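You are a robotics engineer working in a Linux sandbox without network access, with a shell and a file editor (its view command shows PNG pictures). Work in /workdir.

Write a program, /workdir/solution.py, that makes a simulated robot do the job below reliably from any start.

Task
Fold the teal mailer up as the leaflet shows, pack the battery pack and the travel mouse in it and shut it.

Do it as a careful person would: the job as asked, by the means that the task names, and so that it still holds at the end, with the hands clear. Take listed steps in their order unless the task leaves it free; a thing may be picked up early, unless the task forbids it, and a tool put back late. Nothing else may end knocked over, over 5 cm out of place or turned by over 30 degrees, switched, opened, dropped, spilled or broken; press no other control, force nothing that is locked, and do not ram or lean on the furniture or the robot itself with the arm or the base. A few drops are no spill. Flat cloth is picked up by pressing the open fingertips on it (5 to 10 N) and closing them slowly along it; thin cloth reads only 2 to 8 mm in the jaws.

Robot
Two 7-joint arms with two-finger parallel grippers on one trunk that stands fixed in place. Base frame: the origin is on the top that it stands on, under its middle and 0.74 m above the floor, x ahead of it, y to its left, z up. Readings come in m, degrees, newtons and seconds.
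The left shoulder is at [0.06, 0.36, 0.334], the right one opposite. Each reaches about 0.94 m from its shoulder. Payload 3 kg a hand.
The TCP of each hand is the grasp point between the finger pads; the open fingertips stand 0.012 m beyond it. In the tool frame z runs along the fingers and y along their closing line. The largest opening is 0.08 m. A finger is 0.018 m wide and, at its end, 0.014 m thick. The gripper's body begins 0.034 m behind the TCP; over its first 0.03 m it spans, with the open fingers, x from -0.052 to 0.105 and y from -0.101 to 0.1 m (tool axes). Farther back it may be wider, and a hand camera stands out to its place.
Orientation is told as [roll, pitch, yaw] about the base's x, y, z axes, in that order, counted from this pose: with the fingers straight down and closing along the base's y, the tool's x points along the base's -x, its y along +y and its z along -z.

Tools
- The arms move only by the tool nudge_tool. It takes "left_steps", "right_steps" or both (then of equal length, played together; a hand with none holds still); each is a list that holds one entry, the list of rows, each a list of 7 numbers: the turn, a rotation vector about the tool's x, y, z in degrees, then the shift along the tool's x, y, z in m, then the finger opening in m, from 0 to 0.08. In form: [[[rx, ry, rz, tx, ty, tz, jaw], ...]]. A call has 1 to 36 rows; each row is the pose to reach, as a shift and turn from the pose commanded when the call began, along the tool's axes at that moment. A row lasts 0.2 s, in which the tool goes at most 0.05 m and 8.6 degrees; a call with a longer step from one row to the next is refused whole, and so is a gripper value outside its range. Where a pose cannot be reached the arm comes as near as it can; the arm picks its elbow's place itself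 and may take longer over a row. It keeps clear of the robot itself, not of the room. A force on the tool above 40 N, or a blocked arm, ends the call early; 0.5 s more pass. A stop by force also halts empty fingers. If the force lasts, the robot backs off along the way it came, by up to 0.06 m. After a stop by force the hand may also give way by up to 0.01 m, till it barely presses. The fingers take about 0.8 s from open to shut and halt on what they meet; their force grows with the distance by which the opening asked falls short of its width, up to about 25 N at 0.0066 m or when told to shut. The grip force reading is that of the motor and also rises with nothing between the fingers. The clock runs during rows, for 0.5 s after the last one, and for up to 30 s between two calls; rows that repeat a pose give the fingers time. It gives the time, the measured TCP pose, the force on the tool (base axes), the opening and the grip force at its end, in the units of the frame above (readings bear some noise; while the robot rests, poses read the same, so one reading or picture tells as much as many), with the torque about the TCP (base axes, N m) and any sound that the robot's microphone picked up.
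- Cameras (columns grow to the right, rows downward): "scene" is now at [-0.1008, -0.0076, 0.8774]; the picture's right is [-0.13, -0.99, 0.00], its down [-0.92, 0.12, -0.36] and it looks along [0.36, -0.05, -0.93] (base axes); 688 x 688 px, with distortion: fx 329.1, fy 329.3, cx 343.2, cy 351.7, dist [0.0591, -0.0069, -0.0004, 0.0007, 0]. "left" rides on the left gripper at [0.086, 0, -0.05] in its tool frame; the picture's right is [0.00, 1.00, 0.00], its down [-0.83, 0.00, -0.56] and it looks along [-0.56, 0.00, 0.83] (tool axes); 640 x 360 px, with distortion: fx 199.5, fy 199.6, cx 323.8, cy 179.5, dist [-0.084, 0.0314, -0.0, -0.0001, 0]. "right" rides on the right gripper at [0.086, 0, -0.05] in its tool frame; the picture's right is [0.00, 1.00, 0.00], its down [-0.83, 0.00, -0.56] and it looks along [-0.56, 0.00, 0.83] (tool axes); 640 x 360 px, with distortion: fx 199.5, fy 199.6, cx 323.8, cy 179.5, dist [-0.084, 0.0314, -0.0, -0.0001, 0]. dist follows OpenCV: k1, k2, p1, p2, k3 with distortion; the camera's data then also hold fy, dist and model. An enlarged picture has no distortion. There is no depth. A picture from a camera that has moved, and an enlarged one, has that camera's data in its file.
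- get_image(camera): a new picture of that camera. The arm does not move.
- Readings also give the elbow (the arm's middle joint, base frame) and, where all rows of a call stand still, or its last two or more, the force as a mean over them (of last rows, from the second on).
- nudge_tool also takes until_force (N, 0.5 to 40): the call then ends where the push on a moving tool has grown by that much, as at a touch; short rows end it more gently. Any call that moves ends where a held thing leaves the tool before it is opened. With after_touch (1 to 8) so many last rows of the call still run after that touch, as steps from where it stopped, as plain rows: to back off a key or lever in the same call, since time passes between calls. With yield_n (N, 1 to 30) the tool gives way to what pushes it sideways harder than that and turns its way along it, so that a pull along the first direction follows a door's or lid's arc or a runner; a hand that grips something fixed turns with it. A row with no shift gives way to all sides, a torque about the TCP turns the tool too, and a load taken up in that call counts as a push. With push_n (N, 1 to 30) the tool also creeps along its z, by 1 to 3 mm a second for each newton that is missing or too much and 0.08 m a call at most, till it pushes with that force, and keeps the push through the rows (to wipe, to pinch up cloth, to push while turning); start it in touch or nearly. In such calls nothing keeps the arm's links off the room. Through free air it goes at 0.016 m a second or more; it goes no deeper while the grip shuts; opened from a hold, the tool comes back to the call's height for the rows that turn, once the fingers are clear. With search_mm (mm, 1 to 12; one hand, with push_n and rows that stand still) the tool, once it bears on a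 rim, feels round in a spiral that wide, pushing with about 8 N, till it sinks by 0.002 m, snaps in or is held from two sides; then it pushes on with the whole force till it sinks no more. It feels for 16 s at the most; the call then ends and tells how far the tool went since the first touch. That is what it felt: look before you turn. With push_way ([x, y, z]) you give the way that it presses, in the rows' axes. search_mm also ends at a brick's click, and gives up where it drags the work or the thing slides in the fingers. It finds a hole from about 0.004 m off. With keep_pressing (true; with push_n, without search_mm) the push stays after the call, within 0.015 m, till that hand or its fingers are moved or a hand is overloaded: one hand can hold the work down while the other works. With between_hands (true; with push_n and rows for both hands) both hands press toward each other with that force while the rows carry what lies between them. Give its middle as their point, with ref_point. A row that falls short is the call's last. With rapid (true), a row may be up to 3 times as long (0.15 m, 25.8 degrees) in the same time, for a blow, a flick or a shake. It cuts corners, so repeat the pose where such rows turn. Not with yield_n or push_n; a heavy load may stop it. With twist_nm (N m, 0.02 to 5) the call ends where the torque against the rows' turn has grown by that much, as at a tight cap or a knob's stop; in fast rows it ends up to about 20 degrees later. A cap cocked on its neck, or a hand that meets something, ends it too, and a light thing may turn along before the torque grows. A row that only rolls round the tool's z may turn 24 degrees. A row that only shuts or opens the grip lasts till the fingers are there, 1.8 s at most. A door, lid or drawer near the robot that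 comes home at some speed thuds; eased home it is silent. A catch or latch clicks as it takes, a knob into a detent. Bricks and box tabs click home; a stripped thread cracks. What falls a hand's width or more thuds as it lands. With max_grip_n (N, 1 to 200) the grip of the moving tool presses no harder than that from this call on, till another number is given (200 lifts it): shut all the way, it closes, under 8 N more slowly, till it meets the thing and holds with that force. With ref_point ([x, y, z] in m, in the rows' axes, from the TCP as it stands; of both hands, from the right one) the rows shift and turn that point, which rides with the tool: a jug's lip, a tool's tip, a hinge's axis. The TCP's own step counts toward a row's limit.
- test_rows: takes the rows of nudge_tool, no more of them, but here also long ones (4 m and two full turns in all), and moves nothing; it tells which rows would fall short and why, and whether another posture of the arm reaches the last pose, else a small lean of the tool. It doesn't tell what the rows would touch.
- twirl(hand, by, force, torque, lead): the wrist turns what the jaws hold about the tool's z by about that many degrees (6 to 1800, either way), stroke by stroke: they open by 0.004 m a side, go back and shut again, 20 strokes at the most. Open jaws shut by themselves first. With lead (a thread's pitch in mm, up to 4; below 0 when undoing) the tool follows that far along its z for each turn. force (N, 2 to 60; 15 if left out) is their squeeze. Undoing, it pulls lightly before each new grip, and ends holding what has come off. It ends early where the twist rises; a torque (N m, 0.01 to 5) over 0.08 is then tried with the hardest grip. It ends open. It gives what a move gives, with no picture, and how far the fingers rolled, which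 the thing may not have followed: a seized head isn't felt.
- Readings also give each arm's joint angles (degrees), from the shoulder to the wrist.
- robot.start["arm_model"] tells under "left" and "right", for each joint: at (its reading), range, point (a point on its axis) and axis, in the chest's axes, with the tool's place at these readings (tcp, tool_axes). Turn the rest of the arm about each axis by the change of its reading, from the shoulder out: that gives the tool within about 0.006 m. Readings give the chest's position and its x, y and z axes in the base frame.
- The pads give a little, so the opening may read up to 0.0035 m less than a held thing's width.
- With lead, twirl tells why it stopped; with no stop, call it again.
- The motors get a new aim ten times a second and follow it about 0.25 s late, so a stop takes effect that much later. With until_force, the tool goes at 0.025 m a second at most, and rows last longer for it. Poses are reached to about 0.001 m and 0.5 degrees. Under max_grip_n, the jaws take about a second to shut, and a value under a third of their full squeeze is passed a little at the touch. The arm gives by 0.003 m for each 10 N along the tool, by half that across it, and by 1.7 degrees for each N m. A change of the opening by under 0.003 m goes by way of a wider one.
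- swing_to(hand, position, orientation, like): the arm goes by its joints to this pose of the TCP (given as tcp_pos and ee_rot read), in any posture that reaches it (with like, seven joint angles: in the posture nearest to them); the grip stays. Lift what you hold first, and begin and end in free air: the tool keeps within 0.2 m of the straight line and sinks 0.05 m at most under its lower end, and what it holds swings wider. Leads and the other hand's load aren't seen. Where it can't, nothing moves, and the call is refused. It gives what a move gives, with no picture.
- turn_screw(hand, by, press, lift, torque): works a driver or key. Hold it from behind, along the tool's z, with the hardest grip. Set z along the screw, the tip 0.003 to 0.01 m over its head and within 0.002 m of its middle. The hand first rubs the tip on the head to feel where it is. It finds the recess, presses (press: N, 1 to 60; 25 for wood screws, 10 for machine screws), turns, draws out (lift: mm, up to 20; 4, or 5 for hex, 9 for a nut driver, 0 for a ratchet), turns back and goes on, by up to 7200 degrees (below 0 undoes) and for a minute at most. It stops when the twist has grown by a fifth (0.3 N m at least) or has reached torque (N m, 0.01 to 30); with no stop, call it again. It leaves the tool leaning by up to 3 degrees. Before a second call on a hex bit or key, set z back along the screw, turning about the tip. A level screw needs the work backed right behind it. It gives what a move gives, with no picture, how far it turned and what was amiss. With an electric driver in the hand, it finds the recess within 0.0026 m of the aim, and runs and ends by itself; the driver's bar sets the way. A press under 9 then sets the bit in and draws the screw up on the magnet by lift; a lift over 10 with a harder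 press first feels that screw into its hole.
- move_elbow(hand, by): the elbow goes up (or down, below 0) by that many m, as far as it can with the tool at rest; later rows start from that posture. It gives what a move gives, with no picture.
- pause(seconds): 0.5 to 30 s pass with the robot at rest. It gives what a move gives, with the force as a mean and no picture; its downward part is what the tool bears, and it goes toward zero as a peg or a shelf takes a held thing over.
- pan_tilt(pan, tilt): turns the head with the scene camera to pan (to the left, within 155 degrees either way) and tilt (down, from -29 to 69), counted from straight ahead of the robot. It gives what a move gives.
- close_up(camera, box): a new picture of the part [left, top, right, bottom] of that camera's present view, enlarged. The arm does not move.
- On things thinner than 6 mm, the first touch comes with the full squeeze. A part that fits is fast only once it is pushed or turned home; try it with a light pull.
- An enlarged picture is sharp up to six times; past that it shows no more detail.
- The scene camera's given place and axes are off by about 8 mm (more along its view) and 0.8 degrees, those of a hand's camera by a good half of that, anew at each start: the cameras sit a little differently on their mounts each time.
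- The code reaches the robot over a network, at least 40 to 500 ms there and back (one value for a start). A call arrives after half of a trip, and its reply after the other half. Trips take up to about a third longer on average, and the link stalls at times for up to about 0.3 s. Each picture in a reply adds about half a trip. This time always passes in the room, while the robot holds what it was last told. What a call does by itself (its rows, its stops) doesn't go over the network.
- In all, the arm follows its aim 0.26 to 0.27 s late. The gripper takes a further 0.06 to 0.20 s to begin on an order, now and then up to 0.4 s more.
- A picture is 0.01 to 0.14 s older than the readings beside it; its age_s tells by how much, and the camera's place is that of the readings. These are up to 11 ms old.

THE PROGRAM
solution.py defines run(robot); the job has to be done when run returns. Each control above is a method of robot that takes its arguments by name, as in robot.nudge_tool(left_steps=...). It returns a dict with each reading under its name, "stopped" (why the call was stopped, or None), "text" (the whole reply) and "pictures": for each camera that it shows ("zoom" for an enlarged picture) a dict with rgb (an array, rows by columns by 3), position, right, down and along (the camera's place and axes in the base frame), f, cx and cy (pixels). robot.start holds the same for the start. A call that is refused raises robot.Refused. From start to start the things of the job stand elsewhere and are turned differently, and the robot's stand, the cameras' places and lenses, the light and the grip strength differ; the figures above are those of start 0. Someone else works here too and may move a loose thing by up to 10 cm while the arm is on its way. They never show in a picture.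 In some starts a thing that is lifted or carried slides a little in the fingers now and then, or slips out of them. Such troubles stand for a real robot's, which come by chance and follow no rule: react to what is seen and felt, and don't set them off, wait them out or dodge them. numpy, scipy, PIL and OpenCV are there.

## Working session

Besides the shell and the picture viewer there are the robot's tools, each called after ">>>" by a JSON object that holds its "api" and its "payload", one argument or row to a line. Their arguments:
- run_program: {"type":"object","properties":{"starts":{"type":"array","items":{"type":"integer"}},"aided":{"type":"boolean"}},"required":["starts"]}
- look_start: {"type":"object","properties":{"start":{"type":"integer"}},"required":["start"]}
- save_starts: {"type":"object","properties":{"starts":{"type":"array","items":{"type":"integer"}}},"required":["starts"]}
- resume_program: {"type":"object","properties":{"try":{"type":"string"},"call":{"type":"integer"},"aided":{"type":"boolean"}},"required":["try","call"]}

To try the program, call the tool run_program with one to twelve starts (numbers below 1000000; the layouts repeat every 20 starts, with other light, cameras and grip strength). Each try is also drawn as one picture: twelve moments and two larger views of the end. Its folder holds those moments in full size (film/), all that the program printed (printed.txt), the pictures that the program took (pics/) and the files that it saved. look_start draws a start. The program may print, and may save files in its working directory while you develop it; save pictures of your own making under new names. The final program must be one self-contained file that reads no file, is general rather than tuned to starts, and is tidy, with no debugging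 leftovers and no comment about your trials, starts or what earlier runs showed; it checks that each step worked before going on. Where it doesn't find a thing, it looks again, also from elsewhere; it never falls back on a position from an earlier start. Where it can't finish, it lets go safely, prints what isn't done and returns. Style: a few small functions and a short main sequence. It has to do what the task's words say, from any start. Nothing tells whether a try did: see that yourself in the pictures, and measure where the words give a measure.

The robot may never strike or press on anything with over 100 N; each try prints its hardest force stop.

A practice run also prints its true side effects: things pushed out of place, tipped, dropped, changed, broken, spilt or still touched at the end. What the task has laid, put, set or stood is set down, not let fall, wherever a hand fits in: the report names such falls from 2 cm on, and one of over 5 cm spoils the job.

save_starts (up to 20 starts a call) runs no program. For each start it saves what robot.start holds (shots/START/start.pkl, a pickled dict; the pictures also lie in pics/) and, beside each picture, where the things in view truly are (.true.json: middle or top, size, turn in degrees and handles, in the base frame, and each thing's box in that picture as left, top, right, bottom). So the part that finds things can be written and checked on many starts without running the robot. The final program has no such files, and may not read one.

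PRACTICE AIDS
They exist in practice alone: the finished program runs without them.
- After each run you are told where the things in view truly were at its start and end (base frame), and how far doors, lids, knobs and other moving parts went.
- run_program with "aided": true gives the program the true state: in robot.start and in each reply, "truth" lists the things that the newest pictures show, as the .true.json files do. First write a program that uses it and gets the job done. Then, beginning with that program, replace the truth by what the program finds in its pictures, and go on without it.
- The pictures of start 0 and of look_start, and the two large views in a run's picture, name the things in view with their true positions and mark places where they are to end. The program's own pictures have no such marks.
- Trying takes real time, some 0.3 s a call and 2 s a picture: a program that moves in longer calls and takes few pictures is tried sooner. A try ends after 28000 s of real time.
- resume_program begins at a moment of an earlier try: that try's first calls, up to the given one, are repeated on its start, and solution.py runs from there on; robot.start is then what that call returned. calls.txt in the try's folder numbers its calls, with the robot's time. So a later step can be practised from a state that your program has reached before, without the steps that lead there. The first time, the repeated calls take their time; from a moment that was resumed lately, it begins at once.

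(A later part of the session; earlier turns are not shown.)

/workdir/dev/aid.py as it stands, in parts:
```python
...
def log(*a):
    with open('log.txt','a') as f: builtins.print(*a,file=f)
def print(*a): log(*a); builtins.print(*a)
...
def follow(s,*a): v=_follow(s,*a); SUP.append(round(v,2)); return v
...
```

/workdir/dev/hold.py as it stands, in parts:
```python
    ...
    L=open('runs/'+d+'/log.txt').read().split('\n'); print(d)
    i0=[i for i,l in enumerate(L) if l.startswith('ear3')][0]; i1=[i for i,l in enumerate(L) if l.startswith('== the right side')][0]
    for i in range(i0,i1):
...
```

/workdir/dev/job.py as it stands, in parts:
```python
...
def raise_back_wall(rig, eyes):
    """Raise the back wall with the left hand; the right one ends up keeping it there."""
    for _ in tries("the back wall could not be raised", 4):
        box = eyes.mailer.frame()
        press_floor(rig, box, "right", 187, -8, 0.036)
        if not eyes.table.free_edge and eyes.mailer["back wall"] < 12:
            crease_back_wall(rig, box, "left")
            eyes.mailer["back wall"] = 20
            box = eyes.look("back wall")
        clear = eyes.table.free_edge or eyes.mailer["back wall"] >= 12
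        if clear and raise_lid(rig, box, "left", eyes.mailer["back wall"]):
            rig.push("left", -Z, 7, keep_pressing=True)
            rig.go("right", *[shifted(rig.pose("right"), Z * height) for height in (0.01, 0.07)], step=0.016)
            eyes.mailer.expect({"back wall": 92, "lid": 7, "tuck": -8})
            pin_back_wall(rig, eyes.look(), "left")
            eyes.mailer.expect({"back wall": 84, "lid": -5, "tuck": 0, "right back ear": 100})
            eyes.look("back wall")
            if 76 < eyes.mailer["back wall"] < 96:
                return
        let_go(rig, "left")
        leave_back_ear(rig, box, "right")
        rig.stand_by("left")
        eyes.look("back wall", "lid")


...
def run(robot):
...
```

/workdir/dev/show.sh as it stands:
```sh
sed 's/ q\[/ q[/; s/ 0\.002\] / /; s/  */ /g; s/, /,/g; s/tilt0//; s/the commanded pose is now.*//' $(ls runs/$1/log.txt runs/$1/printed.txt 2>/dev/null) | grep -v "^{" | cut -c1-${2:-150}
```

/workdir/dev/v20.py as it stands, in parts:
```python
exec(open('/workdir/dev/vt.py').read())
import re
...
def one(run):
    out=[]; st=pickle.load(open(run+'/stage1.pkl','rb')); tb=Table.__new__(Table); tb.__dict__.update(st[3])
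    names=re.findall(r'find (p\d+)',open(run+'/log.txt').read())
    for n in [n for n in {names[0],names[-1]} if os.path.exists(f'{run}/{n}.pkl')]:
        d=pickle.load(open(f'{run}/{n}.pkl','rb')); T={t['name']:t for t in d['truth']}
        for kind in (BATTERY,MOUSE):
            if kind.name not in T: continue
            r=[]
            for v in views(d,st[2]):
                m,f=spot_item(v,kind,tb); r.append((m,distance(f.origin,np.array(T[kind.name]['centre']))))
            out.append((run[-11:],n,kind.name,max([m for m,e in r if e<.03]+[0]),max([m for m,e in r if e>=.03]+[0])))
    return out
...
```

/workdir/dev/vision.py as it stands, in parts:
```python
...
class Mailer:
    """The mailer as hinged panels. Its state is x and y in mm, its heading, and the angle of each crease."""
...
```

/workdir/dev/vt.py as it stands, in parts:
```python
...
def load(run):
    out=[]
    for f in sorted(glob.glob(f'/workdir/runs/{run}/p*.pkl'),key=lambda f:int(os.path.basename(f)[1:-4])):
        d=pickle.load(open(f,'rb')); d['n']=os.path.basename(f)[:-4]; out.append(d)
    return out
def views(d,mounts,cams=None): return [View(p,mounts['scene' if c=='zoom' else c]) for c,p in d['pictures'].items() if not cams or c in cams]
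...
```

```bash
cd /workdir && cat > dev/v21.py <<'E'
exec(open('/workdir/dev/vt.py').read())
import re
from multiprocessing import Pool
def one(run):
    t=open(run+'/log.txt').read()
    if '== the right side' not in t: return
    tr=re.findall(r'RBE=(\d+)',t[:t.index('== the right side')+260])[-1]
    n=re.findall(r'(p\d+) LOOK',t[t.index('== the right side'):])[1]
    if not os.path.exists(f'{run}/{n}.pkl'): return
    d=pickle.load(open(f'{run}/{n}.pkl','rb')); _,ch,before,after,loose,mounts=d['tag']
    M=Mailer(); M.state=after.copy(); a=M['right back ear']; M.state=before.copy(); M.loose=loose; M.follow(views(d,mounts),['right back ear'])
    return '%s true %s fit %.0f scan %.0f'%(run[14:].replace('start',''),tr,a,M['right back ear'])
with Pool(2) as p: print(' | '.join(filter(None,p.map(one,sorted(glob.glob('/workdir/runs/08[0145]_start*'))))))
E
time python dev/v21.py;  sh dev/show.sh 085_start116 130 | sed -n '/== the ears/,/== the back/p' | grep -A1 'grip\|down\|STOP'; sh dev/show.sh 085_start110 130 | grep -A6 'STOP 480'; sh dev/show.sh 085_start114 130 | sed -n '/== the front/,/== the back/p' | grep -v 'near\|dragged' | cut -c1-110
```

```text
080_41 true 86 fit 79 scan 79 | 080_43 true 87 fit 91 scan 91 | 080_44 true 86 fit 84 scan 81 | 080_46 true 101 fit 83 scan 82 | 080_51 true 86 fit 87 scan 82 | 080_53 true 86 fit 90 scan 90 | 080_54 true 66 fit 67 scan 67 | 080_56 true 86 fit 78 scan 75 | 080_58 true 86 fit 88 scan 88 | 081_40 true 85 fit 85 scan 82 | 081_45 true 84 fit 85 scan 80 | 081_54 true 88 fit 85 scan 85 | 081_55 true 87 fit 87 scan 87 | 081_58 true 86 fit 87 scan 77 | 081_62 true 89 fit 88 scan 85 | 081_66 true 102 fit 86 scan 84 | 081_67 true 85 fit 88 scan 88 | 081_69 true 87 fit 88 scan 85 | 081_70 true 85 fit 86 scan 85 | 081_77 true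 85 fit 82 scan 82 | 084_40 true 85 fit 86 scan 83 | 084_45 true 85 fit 83 scan 81 | 084_58 true 85 fit 81 scan 82 | 084_72 true 88 fit 90 scan 90 | 084_82 true 89 fit 91 scan 91 | 084_83 true 85 fit 83 scan 82 | 084_86 true 102 fit 82 scan 79 | 084_87 true 87 fit 84 scan 87 | 084_88 true 67 fit 69 scan 69 | 084_93 true 86 fit 86 scan 81 | 084_97 true 86 fit 84 scan 84 | 085_100 true 87 fit 85 scan 84 | 085_101 true 85 fit 84 scan 80 | 085_109 true 85 fit 83 scan 81 | 085_110 true 87 fit 85 scan 86 | 085_111 true 86 fit 89 scan 83 | 085_114 true 100 fit 86 scan 87 | 085_116 true 86 fit 86 scan 86 | 085_119 true 85 fit 85 scan 81 | 085_86 true 99 fit 79 scan 77 | 085_88 true 86 fit 86 scan 82 | 085_95 true 85 fit 85 scan 85
grip t=248 r p[0.3314,-0.1167,0.0445] d[ 0.7 -1.1 2.5] F[0.2,1.0,0.0] g0.0025 q[ 41 13 1 161 0 7 -83]
down t=254 r p[0.2981,0.0764,0.0444] d[ 2.3 -0.2 2.4] F[1.0,-1.1,6.1] g0.0049 q[ 70 25 -7 136 8 19 0]
 p19 LOOK t=262 #126 [0.82] FW~88 err[1. 0.3 0.1] | FW=88 @[0.36,0.076] -117
grip t=272 r p[0.3,0.0785,0.0423] d[1.2 0.1 0.3] F[0.2,-0.1,0.9] g0.0028 q[ 60 25 1 136 -1 19 -2]
down t=276 r p[0.2963,0.0782,0.0437] d[0.5 1.6 1.7] F[-0.4,-1.3,4.1] g0.0027 q[ 62 25 0 137 0 18 6]
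 p20 LOOK t=284 #137 [0.82] FW~88 err[0.9 0.7 0.1] | @[0.356,0.069] -125
STOP 480.5 #222 nudge_tool stopped in row 4 (right hand): the force on the tool passed its limit at 40 N (the readings are from af
jaw t=488 l p[0.4154,0.1448,0.0376] d[ 0.6 -0.8 1.7] F[-0.8,-0.1,6.1] g0.0093 q[ 8 20 20 151 9 11 -15]
 p41 l LIW=112 LWT=68 RBE=87 @[0.372,0.063] -123 tilt8
sq t=490 l p[0.4154,0.1452,0.0376] d[ 0.6 -0.3 2.6] F[-0.9,-1.4,8.7] g0.0093 q[ 29 18 1 152 -4 10 1]
 p42 l @[0.374,0.067] -123
 p43 LOOK t=490 #231 [0.44,0.43] err[ 0.6 0.7 -0. ] | @[0.374,0.067] -123
palm t=500 l p[0.4154,0.1456,0.0313] d[0. 0. 0.] F[0.3,0.5,1.9] g0.0089 q[ 29 20 1 151 -4 9 1]
== the front wall 51.7 #42
 p06 LOOK t=52 #45 [0.57] FW~0 err[ 0.1 -0.6 0.3] | @[0.029,-0.159] -91
STOP 70.6 #49 nudge_tool stopped in row 36 (left hand): the force on the tool passed its limit at 40 N (the re
 p07 LOOK t=77 #54 [0.05,0.66] FW~-0 err[-0.1 -0.4 0.4] | @[0.109,-0.121] -89
 p08 LOOK t=105 #64 [0.03,0.79] FW~-0 err[ 0.2 0. -0. ] | @[0.217,-0.059] -86
 p09 LOOK t=128 #73 [0.15,0.8] FW~-0 err[ 0. -0.4 0.1] | @[0.256,-0.024] -86
REFUSED swing_to it found no way there; nothing moved
push t=150 r p[0.1355,-0.0009,0.0139] d[-1.9 -0.4 0.2] F[-12.4,-3.0,0.8] g0.0002 q[ 76 20 2 158 -2 2 -105]
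lifted t=156 r p[0.1773,0.006,0.0558] d[-0.2 0. 0.2] F[-1.3,0.0,0.8] g0.0002 q[ 83 14 -8 149 -12 32 -98]
 p10 r @[0.261,-0.025] -85
push t=163 r p[0.1423,-0.0001,0.0192] d[-0.1 -0.1 0.1] F[-0.6,-0.9,0.3] g0.0002 q[ 84 19 -8 158 -15 2 -93]
levered t=165 r p[0.1597,0.0011,0.0333] d[ 0.1 0.1 -0. ] F[0.7,0.5,-0.1] g0.0002 q[ 79 16 -6 158 -15 4 -95]
 p11 r @[0.261,-0.025] -85
folded t=169 r p[0.2108,0.0045,0.0548] d[0. 0. 0.] F[-0.1,0.1,0.6] g0.0002 q[117 20 -48 157 -37 3 -75]
 p12 l @[0.261,-0.025] -85
 p13 LOOK t=178 #98 [0.8] FW~-0 err[-0.4 -0.2 0.1] | @[0.26,-0.025] -85
 p14 LOOK t=178 #101 [0.8] FW~-0 err[-0.3 -0.1 0.1] | @[0.26,-0.025] -85
push t=199 r p[0.1398,-0.004,0.0134] d[-1.6 -0.4 0.6] F[-10.6,-2.7,2.1] g0.0002 q[ 75 20 1 159 -4 1 -105]
lifted t=206 r p[0.155,0.0006,0.053] d[-1.1 -0.3 0.4] F[-7.0,-2.0,1.3] g0.0002 q[ 84 14 -7 150 -11 31 -97]
 p15 r FW=39 @[0.266,-0.025] -85
push t=212 r p[0.1434,-0.0014,0.0205] d[-0.8 -0. 0.3] F[-5.6,-0.3,0.8] g0.0002 q[ 81 19 -7 159 -17 2 -93]
levered t=214 r p[0.148,-0.0011,0.0334] d[-0.5 0.3 -0.4] F[-3.3,2.2,-1.4] g0.0002 q[ 80 16 -6 159 -17 4 -94]
 p16 r FW=29 @[0.266,-0.025] -85
folded t=218 r p[0.2153,0.0032,0.0568] d[-0.5 -0.1 0.1] F[-3.2,-0.9,0.0] g0.0002 q[106 17 -40 155 -53 6 -64]
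 p17 l FW=113 @[0.266,-0.025] -85
 p18 LOOK t=226 #126 [0.65] FW~57 err[ 0.1 -0.3 -0. ] | @[0.265,-0.025] -85
grip t=235 r p[0.2122,-0.0559,0.0434] d[ 0.5 -0.5 1.4] F[-0.5,1.7,3.1] g0.0025 q[ 62 11 1 165 -1 4 -32]
down t=239 r p[0.2356,-0.0326,0.0434] d[0. 0. 0.] F[0.5,1.3,1.4] g0.0025 q[ 54 14 5 159 -10 7 -56]
 p19 LOOK t=244 #137 [0.65] FW~57 err[-0. -0.4 -0.1] | @[0.274,0.026] -54
folded t=263 r p[0.2686,-0.019,0.0392] d[-3.5 -4.1 3.7] F[-9.1,-14.9,13.2] g0.0 q[ 82 20 -20 160 -3 -11 30]
 p20 r FW=142 LFE=-7 RFE=-7 @[0.276,0.026] -54
 p21 LOOK t=292 #149 [0.38,0.38] FW~88 err[ 0.6 0.1 -0. ] | FW=87 LFE=-10 RFE=-10 @[0.276,0.026] -54
== the ears 291.5 #149
peg t=304 r p[0.2838,-0.0416,0.0283] d[ 0.7 -0.4 0.1] F[0.7,0.8,0.7] g0.0 q[ -8 34 50 146 -46 31 -118]
 p22 r FW=76 RFE=161 @[0.276,0.026] -54
push t=318 r p[0.4241,-0.0465,0.0136] d[ 0.4 -1.2 0.1] F[2.6,-7.7,0.5] g0.0 q[ 10 32 24 136 -42 20 -55]
lifted t=325 r p[0.421,-0.037,0.0455] d[ 0.3 -0.9 1. ] F[0.8,-6.1,3.4] g0.0 q[ -5 36 42 127 -19 43 -78]
 p23 r RBE=40 RFE=84 @[0.275,0.027] -54
push t=331 r p[0.4224,-0.0464,0.0168] d[ 0.5 -1. 0.6] F[2.8,-6.1,1.5] g0.0 q[ -3 35 34 138 -26 16 -74]
levered t=333 r p[0.4198,-0.0427,0.0289] d[ 0.2 -0.4 0.5] F[1.4,-2.4,1.5] g0.0 q[ -4 34 36 138 -26 18 -74]
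 p24 r RBE=31 @[0.275,0.027] -54
 p25 r RBE=166 @[0.275,0.027] -54
 p26 LOOK t=344 #174 [0.55] RFE~85 RBE~86 err[ 0.5 -0.1 0.1] | RBE=86 @[0.275,0.027] -54
 p27 LOOK t=349 #179 [0.75] err[ 0.4 -0.5 -0.3] | @[0.275,0.027] -54
grip t=357 r p[0.2442,-0.026,0.0416] d[ 0.2 0.6 -0.4] F[-0.1,-0.8,1.6] g0.0029 q[ 59 15 2 158 -4 7 -62]
down t=362 r p[0.2083,-0.0068,0.0431] d[0.5 1.6 1.1] F[-1.1,-0.8,0.3] g0.0029 q[ 77 15 -7 157 11 8 4]
 p28 LOOK t=369 #190 [0.84] FW~88 err[-0.1 -0.4 0.1] | @[0.267,-0.018] -125
peg t=392 l p[0.2711,0.0485,0.0282] d[-0.8 -1. 0. ] F[-0.1,0.2,-0.1] g0.0 q[ -20 44 60 147 -62 40 -106]
 p29 l FW=78 LFE=163 @[0.267,-0.018] -125
ELBOW 398 [0.2721,0.4259,0.5754] [-37 35 66 142 -41 31 -63]
push t=406 l p[0.4135,0.0581,0.0148] d[ 0.7 1.1 -0.1] F[5.0,7.0,-0.2] g0.0 q[-11 39 42 136 -63 29 -40]
lifted t=412 l p[0.3933,0.0255,0.0534] d[-0. 0.1 -0.1] F[-0.1,0.5,-0.5] g0.0 q[-20 46 57 129 -37 48 -62]
 p30 l LFE=85 @[0.266,-0.018] -125
push t=418 l p[0.4053,0.0483,0.0165] d[ 0.1 -0.1 0.1] F[0.3,-0.4,0.4] g0.0 q[-17 43 45 137 -54 22 -52]
levered t=420 l p[0.3941,0.0332,0.0273] d[-0. -0.1 0. ] F[0.0,-0.8,0.1] g0.0 q[-16 41 47 138 -52 22 -51]
 p31 l @[0.266,-0.018] -125
 p32 l @[0.266,-0.018] -125
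 p33 LOOK t=433 #219 [0.66] LFE~85 LBE~1 err[-0.2 -0.7 -0.1] | @[0.266,-0.018] -125
push t=449 l p[0.4105,0.0595,0.0139] d[0.7 1. 0. ] F[4.6,6.6,0.1] g0.0 q[ 45 27 -3 142 6 12 -88]
lifted t=455 l p[0.4081,0.0491,0.0468] d[0.6 0.6 1. ] F[2.6,4.0,3.2] g0.0 q[ 33 25 6 131 16 41 -102]
 p34 l LBE=41 @[0.266,-0.018] -125
push t=461 l p[0.4104,0.0587,0.0184] d[0.4 1.1 0.6] F[2.5,6.9,1.4] g0.0 q[ 28 26 13 141 27 14 -112]
levered t=463 l p[0.4078,0.0548,0.0305] d[0.3 0.6 0.4] F[1.9,3.4,1.0] g0.0 q[ 28 24 13 142 27 15 -111]
 p35 l LBE=31 @[0.266,-0.018] -125
 p36 l LBE=165 @[0.266,-0.018] -125
 p37 LOOK t=474 #242 [0.65] LFE~85 LBE~86 err[ 0.1 -0.8 -0. ] | LBE=85 @[0.266,-0.018] -125
== the back wall and the left side 477.6 #243
real	0m15.114s
user	0m27.942s
sys	0m0.206s
```

```bash
cd /workdir && wc -l dev/*.py | tail -30 && cat dev/head.py dev/base.py
```

```text
    17 dev/top.py
     7 dev/v1.py
     9 dev/v10.py
     9 dev/v11.py
    16 dev/v12.py
    26 dev/v13.py
    20 dev/v14.py
     8 dev/v15.py
    14 dev/v16.py
    10 dev/v17.py
     9 dev/v18.py
     6 dev/v19.py
    15 dev/v2.py
    20 dev/v20.py
    13 dev/v21.py
    21 dev/v3.py
    18 dev/v4.py
     7 dev/v5.py
    18 dev/v6.py
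    21 dev/v7.py
    12 dev/v8.py
    19 dev/v9.py
    10 dev/vhead.py
   234 dev/vision.py
    31 dev/vt.py
    19 dev/x1.py
    18 dev/x2.py
    23 dev/x3.py
     8 dev/x4.py
 18910 total
"""Fold the teal mailer, pack the battery pack and the travel mouse in it, and shut it."""
import re
from collections import namedtuple

import cv2
import numpy as np
from scipy.optimize import least_squares, minimize
from scipy.spatial.transform import Rotation

X, Y, Z = np.eye(3)
MM = 0.001

# The robot, in m.
HANDS = ("left", "right")
SHOULDER = {"left": np.array([0.06, 0.36, 0.334]), "right": np.array([0.06, -0.36, 0.334])}
NEAREST = 0.325              # a wrist any closer to its own base than this is cramped
MAST_ROOM = 0.11, 0.135      # how wide a forearm keeps of the mast at the origin: on its own side, and across
BASE_ROOM = 0.122            # how wide a hand keeps of the other arm's axis
FINGERS_DOWN = np.diag([-1.0, 1.0, -1.0])
TIP = 12.3 * MM              # fingertips beyond the TCP
HALF_WIDE = 9 * MM           # half a finger's width
FINGER = 14 * MM             # a finger's thickness
TOE = (-HALF_WIDE, 0, TIP)   # the edge of the shut fingertips that faces away from the camera
WIDE_OPEN = 0.08
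GIVE = np.array([0.15, 0.15, 0.3]) * MM    # how far the arm gives per newton, in tool axes
HOVER = 0.10
PIVOT = np.array([0.37, -0.04, 0.0])       # where the blank is turned round
SWEEP = 0.285                              # and the room that this takes

# The mailer, in mm: x along its length, y towards the lid, from the middle of its floor.
CARD = 3.0
HALF_DEEP, WALL = 54.0, 58.3
EAR_CREASE, EAR = 87.5, 50.3
SIDE_CREASE, OUTER, WALL_TOP, INNER = 90.7, 59.3, 6.5, 57.8
RIM = OUTER + CARD           # height of the finished side walls
HINGE = 60.2                 # height of the lid's crease once the back wall is up
LID, LID_END = 105.0, 217.0  # the lid's depth; the way from the back wall's crease to the tuck's end
WING_CREASE = 80.0

# What is to be packed, in mm: its size, how high over the table it is gripped, and its place along the mailer.
Kind = namedtuple("Kind", "name length width height low place")
BATTERY, MOUSE = Kind("battery pack", 54, 32, 16, 6.5, 33), Kind("travel mouse", 87, 52, 26, 9, -22)
Grasp = namedtuple("Grasp", "hand pose width lean")

# The pictures.
TEAL = 0.08                  # card is at least this much more cyan than red, for its brightness
MOUNT_ERROR = np.array([0.008, 0.008, 0.008, 0.005, 0.005, 0.005])
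CELL = 0.004
TABLE_GRID = np.moveaxis(np.mgrid[-0.06:0.66:CELL, -0.66:0.66:CELL, 0:1][..., 0], 0, 2)
BENCH = np.s_[40:115, 70:290]              # the cells of that grid in front of the robot
Edges = namedtuple("Edges", "view owner marks across level weight")
Colours = namedtuple("Colours", "wood foreign orange pale")


class Trouble(Exception):
    """A step did not work out."""


def tries(failure, count=3):
    """Counts the tries of a step; the loop is left on success, and running out of them is a Trouble."""
    yield from range(count)
    raise Trouble(failure)


def sin(deg):
    return np.sin(np.radians(deg))


def cos(deg):
    return np.cos(np.radians(deg))


def unit(v):
    return np.asarray(v, float) / np.linalg.norm(v)


def unit_rows(a):
    return a / np.maximum(np.linalg.norm(a, axis=1, keepdims=True), 1e-9)


def distance(a, b):
    return np.linalg.norm((a - b)[:2])


def turn(axis, deg):
    return Rotation.from_rotvec(unit(axis) * np.radians(deg)).as_matrix()


def heading(v):
    return np.degrees(np.arctan2(v[1], v[0]))


def wrap(deg, middle=0.0):
    return (deg - middle + 180) % 360 - 180 + middle


def other(hand):
    return "left" if hand == "right" else "right"


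def side_of(hand):
    return 1 if hand == "left" else -1


def nearer_hand(point):
    return "left" if point[1] > 0 else "right"


def axes(wrist, camera):
    """Tool axes with the wrist that way from the fingers and the camera on that side."""
    z = -unit(wrist)
    x = unit(camera - z * (z @ camera))
    return np.column_stack([x, np.cross(z, x), z])


def leaning(R, *leans):
    """Tool axes R tipped, in turn, towards each level direction by its angle."""
    for way, deg in leans:
        R = turn(np.cross(Z, way), deg) @ R
    return R


def placed(point, R, spot=(0, 0, TIP)):
    """The tool pose that puts a spot of the hand (tool axes) at a point."""
    return point - R @ np.asarray(spot, float), R


def standing(point, R, jaw=0.0):
    """The tool pose with the fingertips over a point and their lowest corner at its height."""
    rise = abs(R[2, 0]) * HALF_WIDE + abs(R[2, 1]) * (jaw / 2 + FINGER)
    return placed(point + Z * rise, R)


def shifted(pose, by):
    return (pose[0] + by, *pose[1:])


def wrist_roll(hand, point, camera):
    """The last joint's angle for an upright hand at a point with its camera on that side."""
    return wrap(side_of(hand) * (heading(-camera) - heading(point - SHOULDER[hand])), -45)


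def past_mast(start, end):
    """How near a straight line comes to the robot's mast."""
    return np.linalg.norm(np.linspace(start, end, 25)[:, :2], axis=1).min()


class Frame:
    """A place on the table with a heading; points in it are given in mm."""

    def __init__(self, origin, yaw):
        self.origin = np.array([origin[0], origin[1], 0.0])
        self.yaw = yaw
        self.R = turn(Z, yaw)
        self.x, self.y = self.R[:, 0], self.R[:, 1]

    def at(self, x, y, z=0.0):
        return self.origin + self.R @ np.array([x, y, z]) * MM

    def local(self, point):
        return (point - self.origin) @ self.R / MM

    def side(self, hand):
        """Which way along x that hand's arm lies."""
        return np.sign(self.x[1]) * side_of(hand)


class Rig:
    """The robot, moved by poses in the base frame: (position, axes) or (position, axes, jaw)."""

    def __init__(self, robot):
        self.robot = robot
        self.now = robot.start
        self.told = {}
        self.jaw = {h: float(np.clip(self.gap(h), 0, WIDE_OPEN)) for h in HANDS}
        self.settle(*HANDS)

    def pose(self, hand):
        R = Rotation.from_euler("xyz", self.now[hand + "_ee_rot"], degrees=True).as_matrix()
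        return np.array(self.now[hand + "_tcp_pos"]), R @ FINGERS_DOWN

    def force(self, hand):
        return np.array(self.now[hand + "_contact_force"])

    def gap(self, hand):
        return self.now[hand + "_finger_gap"]

    def holds(self, hand, thickness):
        """Whether the jaws have shut on something about that many mm thick; it reads thicker if it sits askew."""
        return self.jaw[hand] == 0 and -min(6.0, 0.6 * thickness) < self.gap(hand) / MM - thickness < 8

    def bears_down(self, hand):
        return self.force(hand)[2] > 4

    def settle(self, *hands):
        for hand in hands:
            self.told[hand] = self.pose(hand)

    def aim(self, hand):
        """The commanded pose; after a push it is worked out from how far the arm has given."""
        p, R = self.pose(hand)
        return self.told.get(hand) or (p - R @ (GIVE * (R.T @ self.force(hand))), R)

    def rows(self, hand, way, step, spin):
        (p, R), jaw, rows = self.aim(hand), self.jaw[hand], []
        for pose in way:
            q, Q = pose[:2]
            jaw = pose[2] if len(pose) > 2 else jaw
            twist = Rotation.from_matrix(R.T @ Q).as_rotvec()
            need = max(np.linalg.norm(q - p) / step, np.degrees(np.linalg.norm(twist)) / spin)
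            count = max(1, int(np.ceil(need - 1e-6)))
            for part in np.arange(1, count + 1) / count:
                rows.append((p + (q - p) * part, R @ Rotation.from_rotvec(twist * part).as_matrix(), jaw))
            p, R = q, Q
        return rows

    def move(self, ways, step=0.03, spin=8.0, push_way=None, carrying=False, **options):
        """Lead each hand through its poses; tells whether they got through without a stop."""
        paths = {hand: self.rows(hand, way, step, spin) for hand, way in ways.items()}
        length, first, load = max(map(len, paths.values())), 0, sum(map(self.gap, ways))
        while first < length:
            call, ends = dict(options), {}
            for hand, path in paths.items():
                p, R = self.aim(hand)
                part = [path[min(i, len(path) - 1)] for i in range(first, min(first + 36, length))]
                call[hand + "_steps"] = [[[*Rotation.from_matrix(R.T @ Q).as_rotvec(degrees=True).tolist(),
                                           *(R.T @ (q - p)).tolist(), float(jaw)] for q, Q, jaw in part]]
                ends[hand] = part[-1]
                if push_way is not None:
                    call["push_way"] = (R.T @ push_way).tolist()
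            self.now = self.robot.nudge_tool(**call)
            for hand, (q, Q, self.jaw[hand]) in ends.items():
                if "push_n" in options:
                    self.told.pop(hand, None)
                elif hand in self.told:
                    self.told[hand] = q, Q
                elif np.linalg.norm(self.force(hand)) < 2.5:
                    self.settle(hand)
            first += 36
            if self.now["stopped"] or "out of reach" in self.now["text"]:
                self.settle(*self.told)
                # What only slides in the jaws is reported as lost too; then the move goes on.
                slid = re.search(r"row (\d+).*left the tool", self.now["stopped"] or "")
                if not slid or carrying and sum(map(self.gap, ways)) < 0.6 * load:
                    return False
                first += max(1, int(slid[1]) - 2) - 36
        return True

    def go(self, hand, *way, **options):
        return self.move({hand: way}, **options)

    def grip(self, hand, jaw, **options):
        return self.go(hand, (*self.aim(hand), jaw), **options)

    def push(self, hand, way, newtons, seconds=1.4, **options):
        return self.go(hand, *[self.aim(hand)] * round(seconds / 0.2), push_way=way, push_n=newtons, **options)

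    def wait(self, seconds):
        self.now = self.robot.pause(seconds=seconds)

    def posture(self, hand, p, R):
        """Joint angles for a pose with the elbow as nearly straight up as the joints' ranges allow."""
        arm = self.robot.start["arm_model"][hand]
        chest, (low, high) = np.array(self.robot.start["chest position"]), np.array(arm["range"]).T
        low[2], high[2] = -72, 69
        bearing = heading(p - SHOULDER[hand]) * side_of(hand)
        wish, weight = np.array([-bearing, 20, 0, 150, 0, 20, 0]), np.array([3, 1, 3, 0, 1, 1, 0]) / 100

        def miss(q):
            tcp, tool = np.array(arm["tcp"]), np.array(arm["tool_axes"]).T
            turns = Rotation.from_rotvec(np.array(arm["axis"]) * (q - arm["at"])[:, None], degrees=True).as_matrix()
            for point, T in zip(arm["point"][::-1], turns[::-1]):
                tcp, tool = point + T @ (tcp - point), T @ tool
            return np.r_[(chest + tcp - p) * 200, (tool - R).ravel() * 40, (q - wish) * weight]

        guesses = [wish + [0, 0, 0, 0, wrist, 0, wrap(wrist_roll(hand, p, R[:, 0]) - wrist, -45)] for wrist in (0, 80, -80)]
        fits = [least_squares(miss, np.clip(q, low + 9, high - 9), bounds=(low + 8, high - 5), max_nfev=50) for q in guesses]
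        return min(fits, key=lambda fit: fit.cost).x

    def swing(self, hand, pose):
        """Take a hand through free air; if the direct way is refused, by way of its stand-by place."""
        try:
            self.swing_straight(hand, pose)
        except self.robot.Refused:
            self.stand_by(hand)
            self.swing_straight(hand, pose)

    def swing_straight(self, hand, pose):
        p, R = pose[:2]
        rpy, like = Rotation.from_matrix(R @ FINGERS_DOWN).as_euler("xyz", degrees=True), self.posture(hand, p, R)
        for _ in range(2):
            self.now = self.robot.swing_to(hand=hand, position=p.tolist(), orientation=rpy.tolist(), like=like.tolist())
            self.settle(hand)
            if self.now["stopped"]:
                self.settle(*self.told)
            elif np.abs(self.now[hand + "_joint angles"] - like).max() < 45:
                return
        if self.now["stopped"]:
            raise Trouble(f"the {hand} arm met something on its way")

    def stand_by(self, *hands):
        """Put hands out of the way, their cameras on the table."""
        for hand in hands:
            pose = np.array([0.42, 0.34 * side_of(hand), 0.24]), axes(Z, turn(Z, 45 * side_of(hand)) @ X)
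            if np.linalg.norm(self.pose(hand)[0] - pose[0]) > 0.005:
                self.swing_straight(hand, pose)
```

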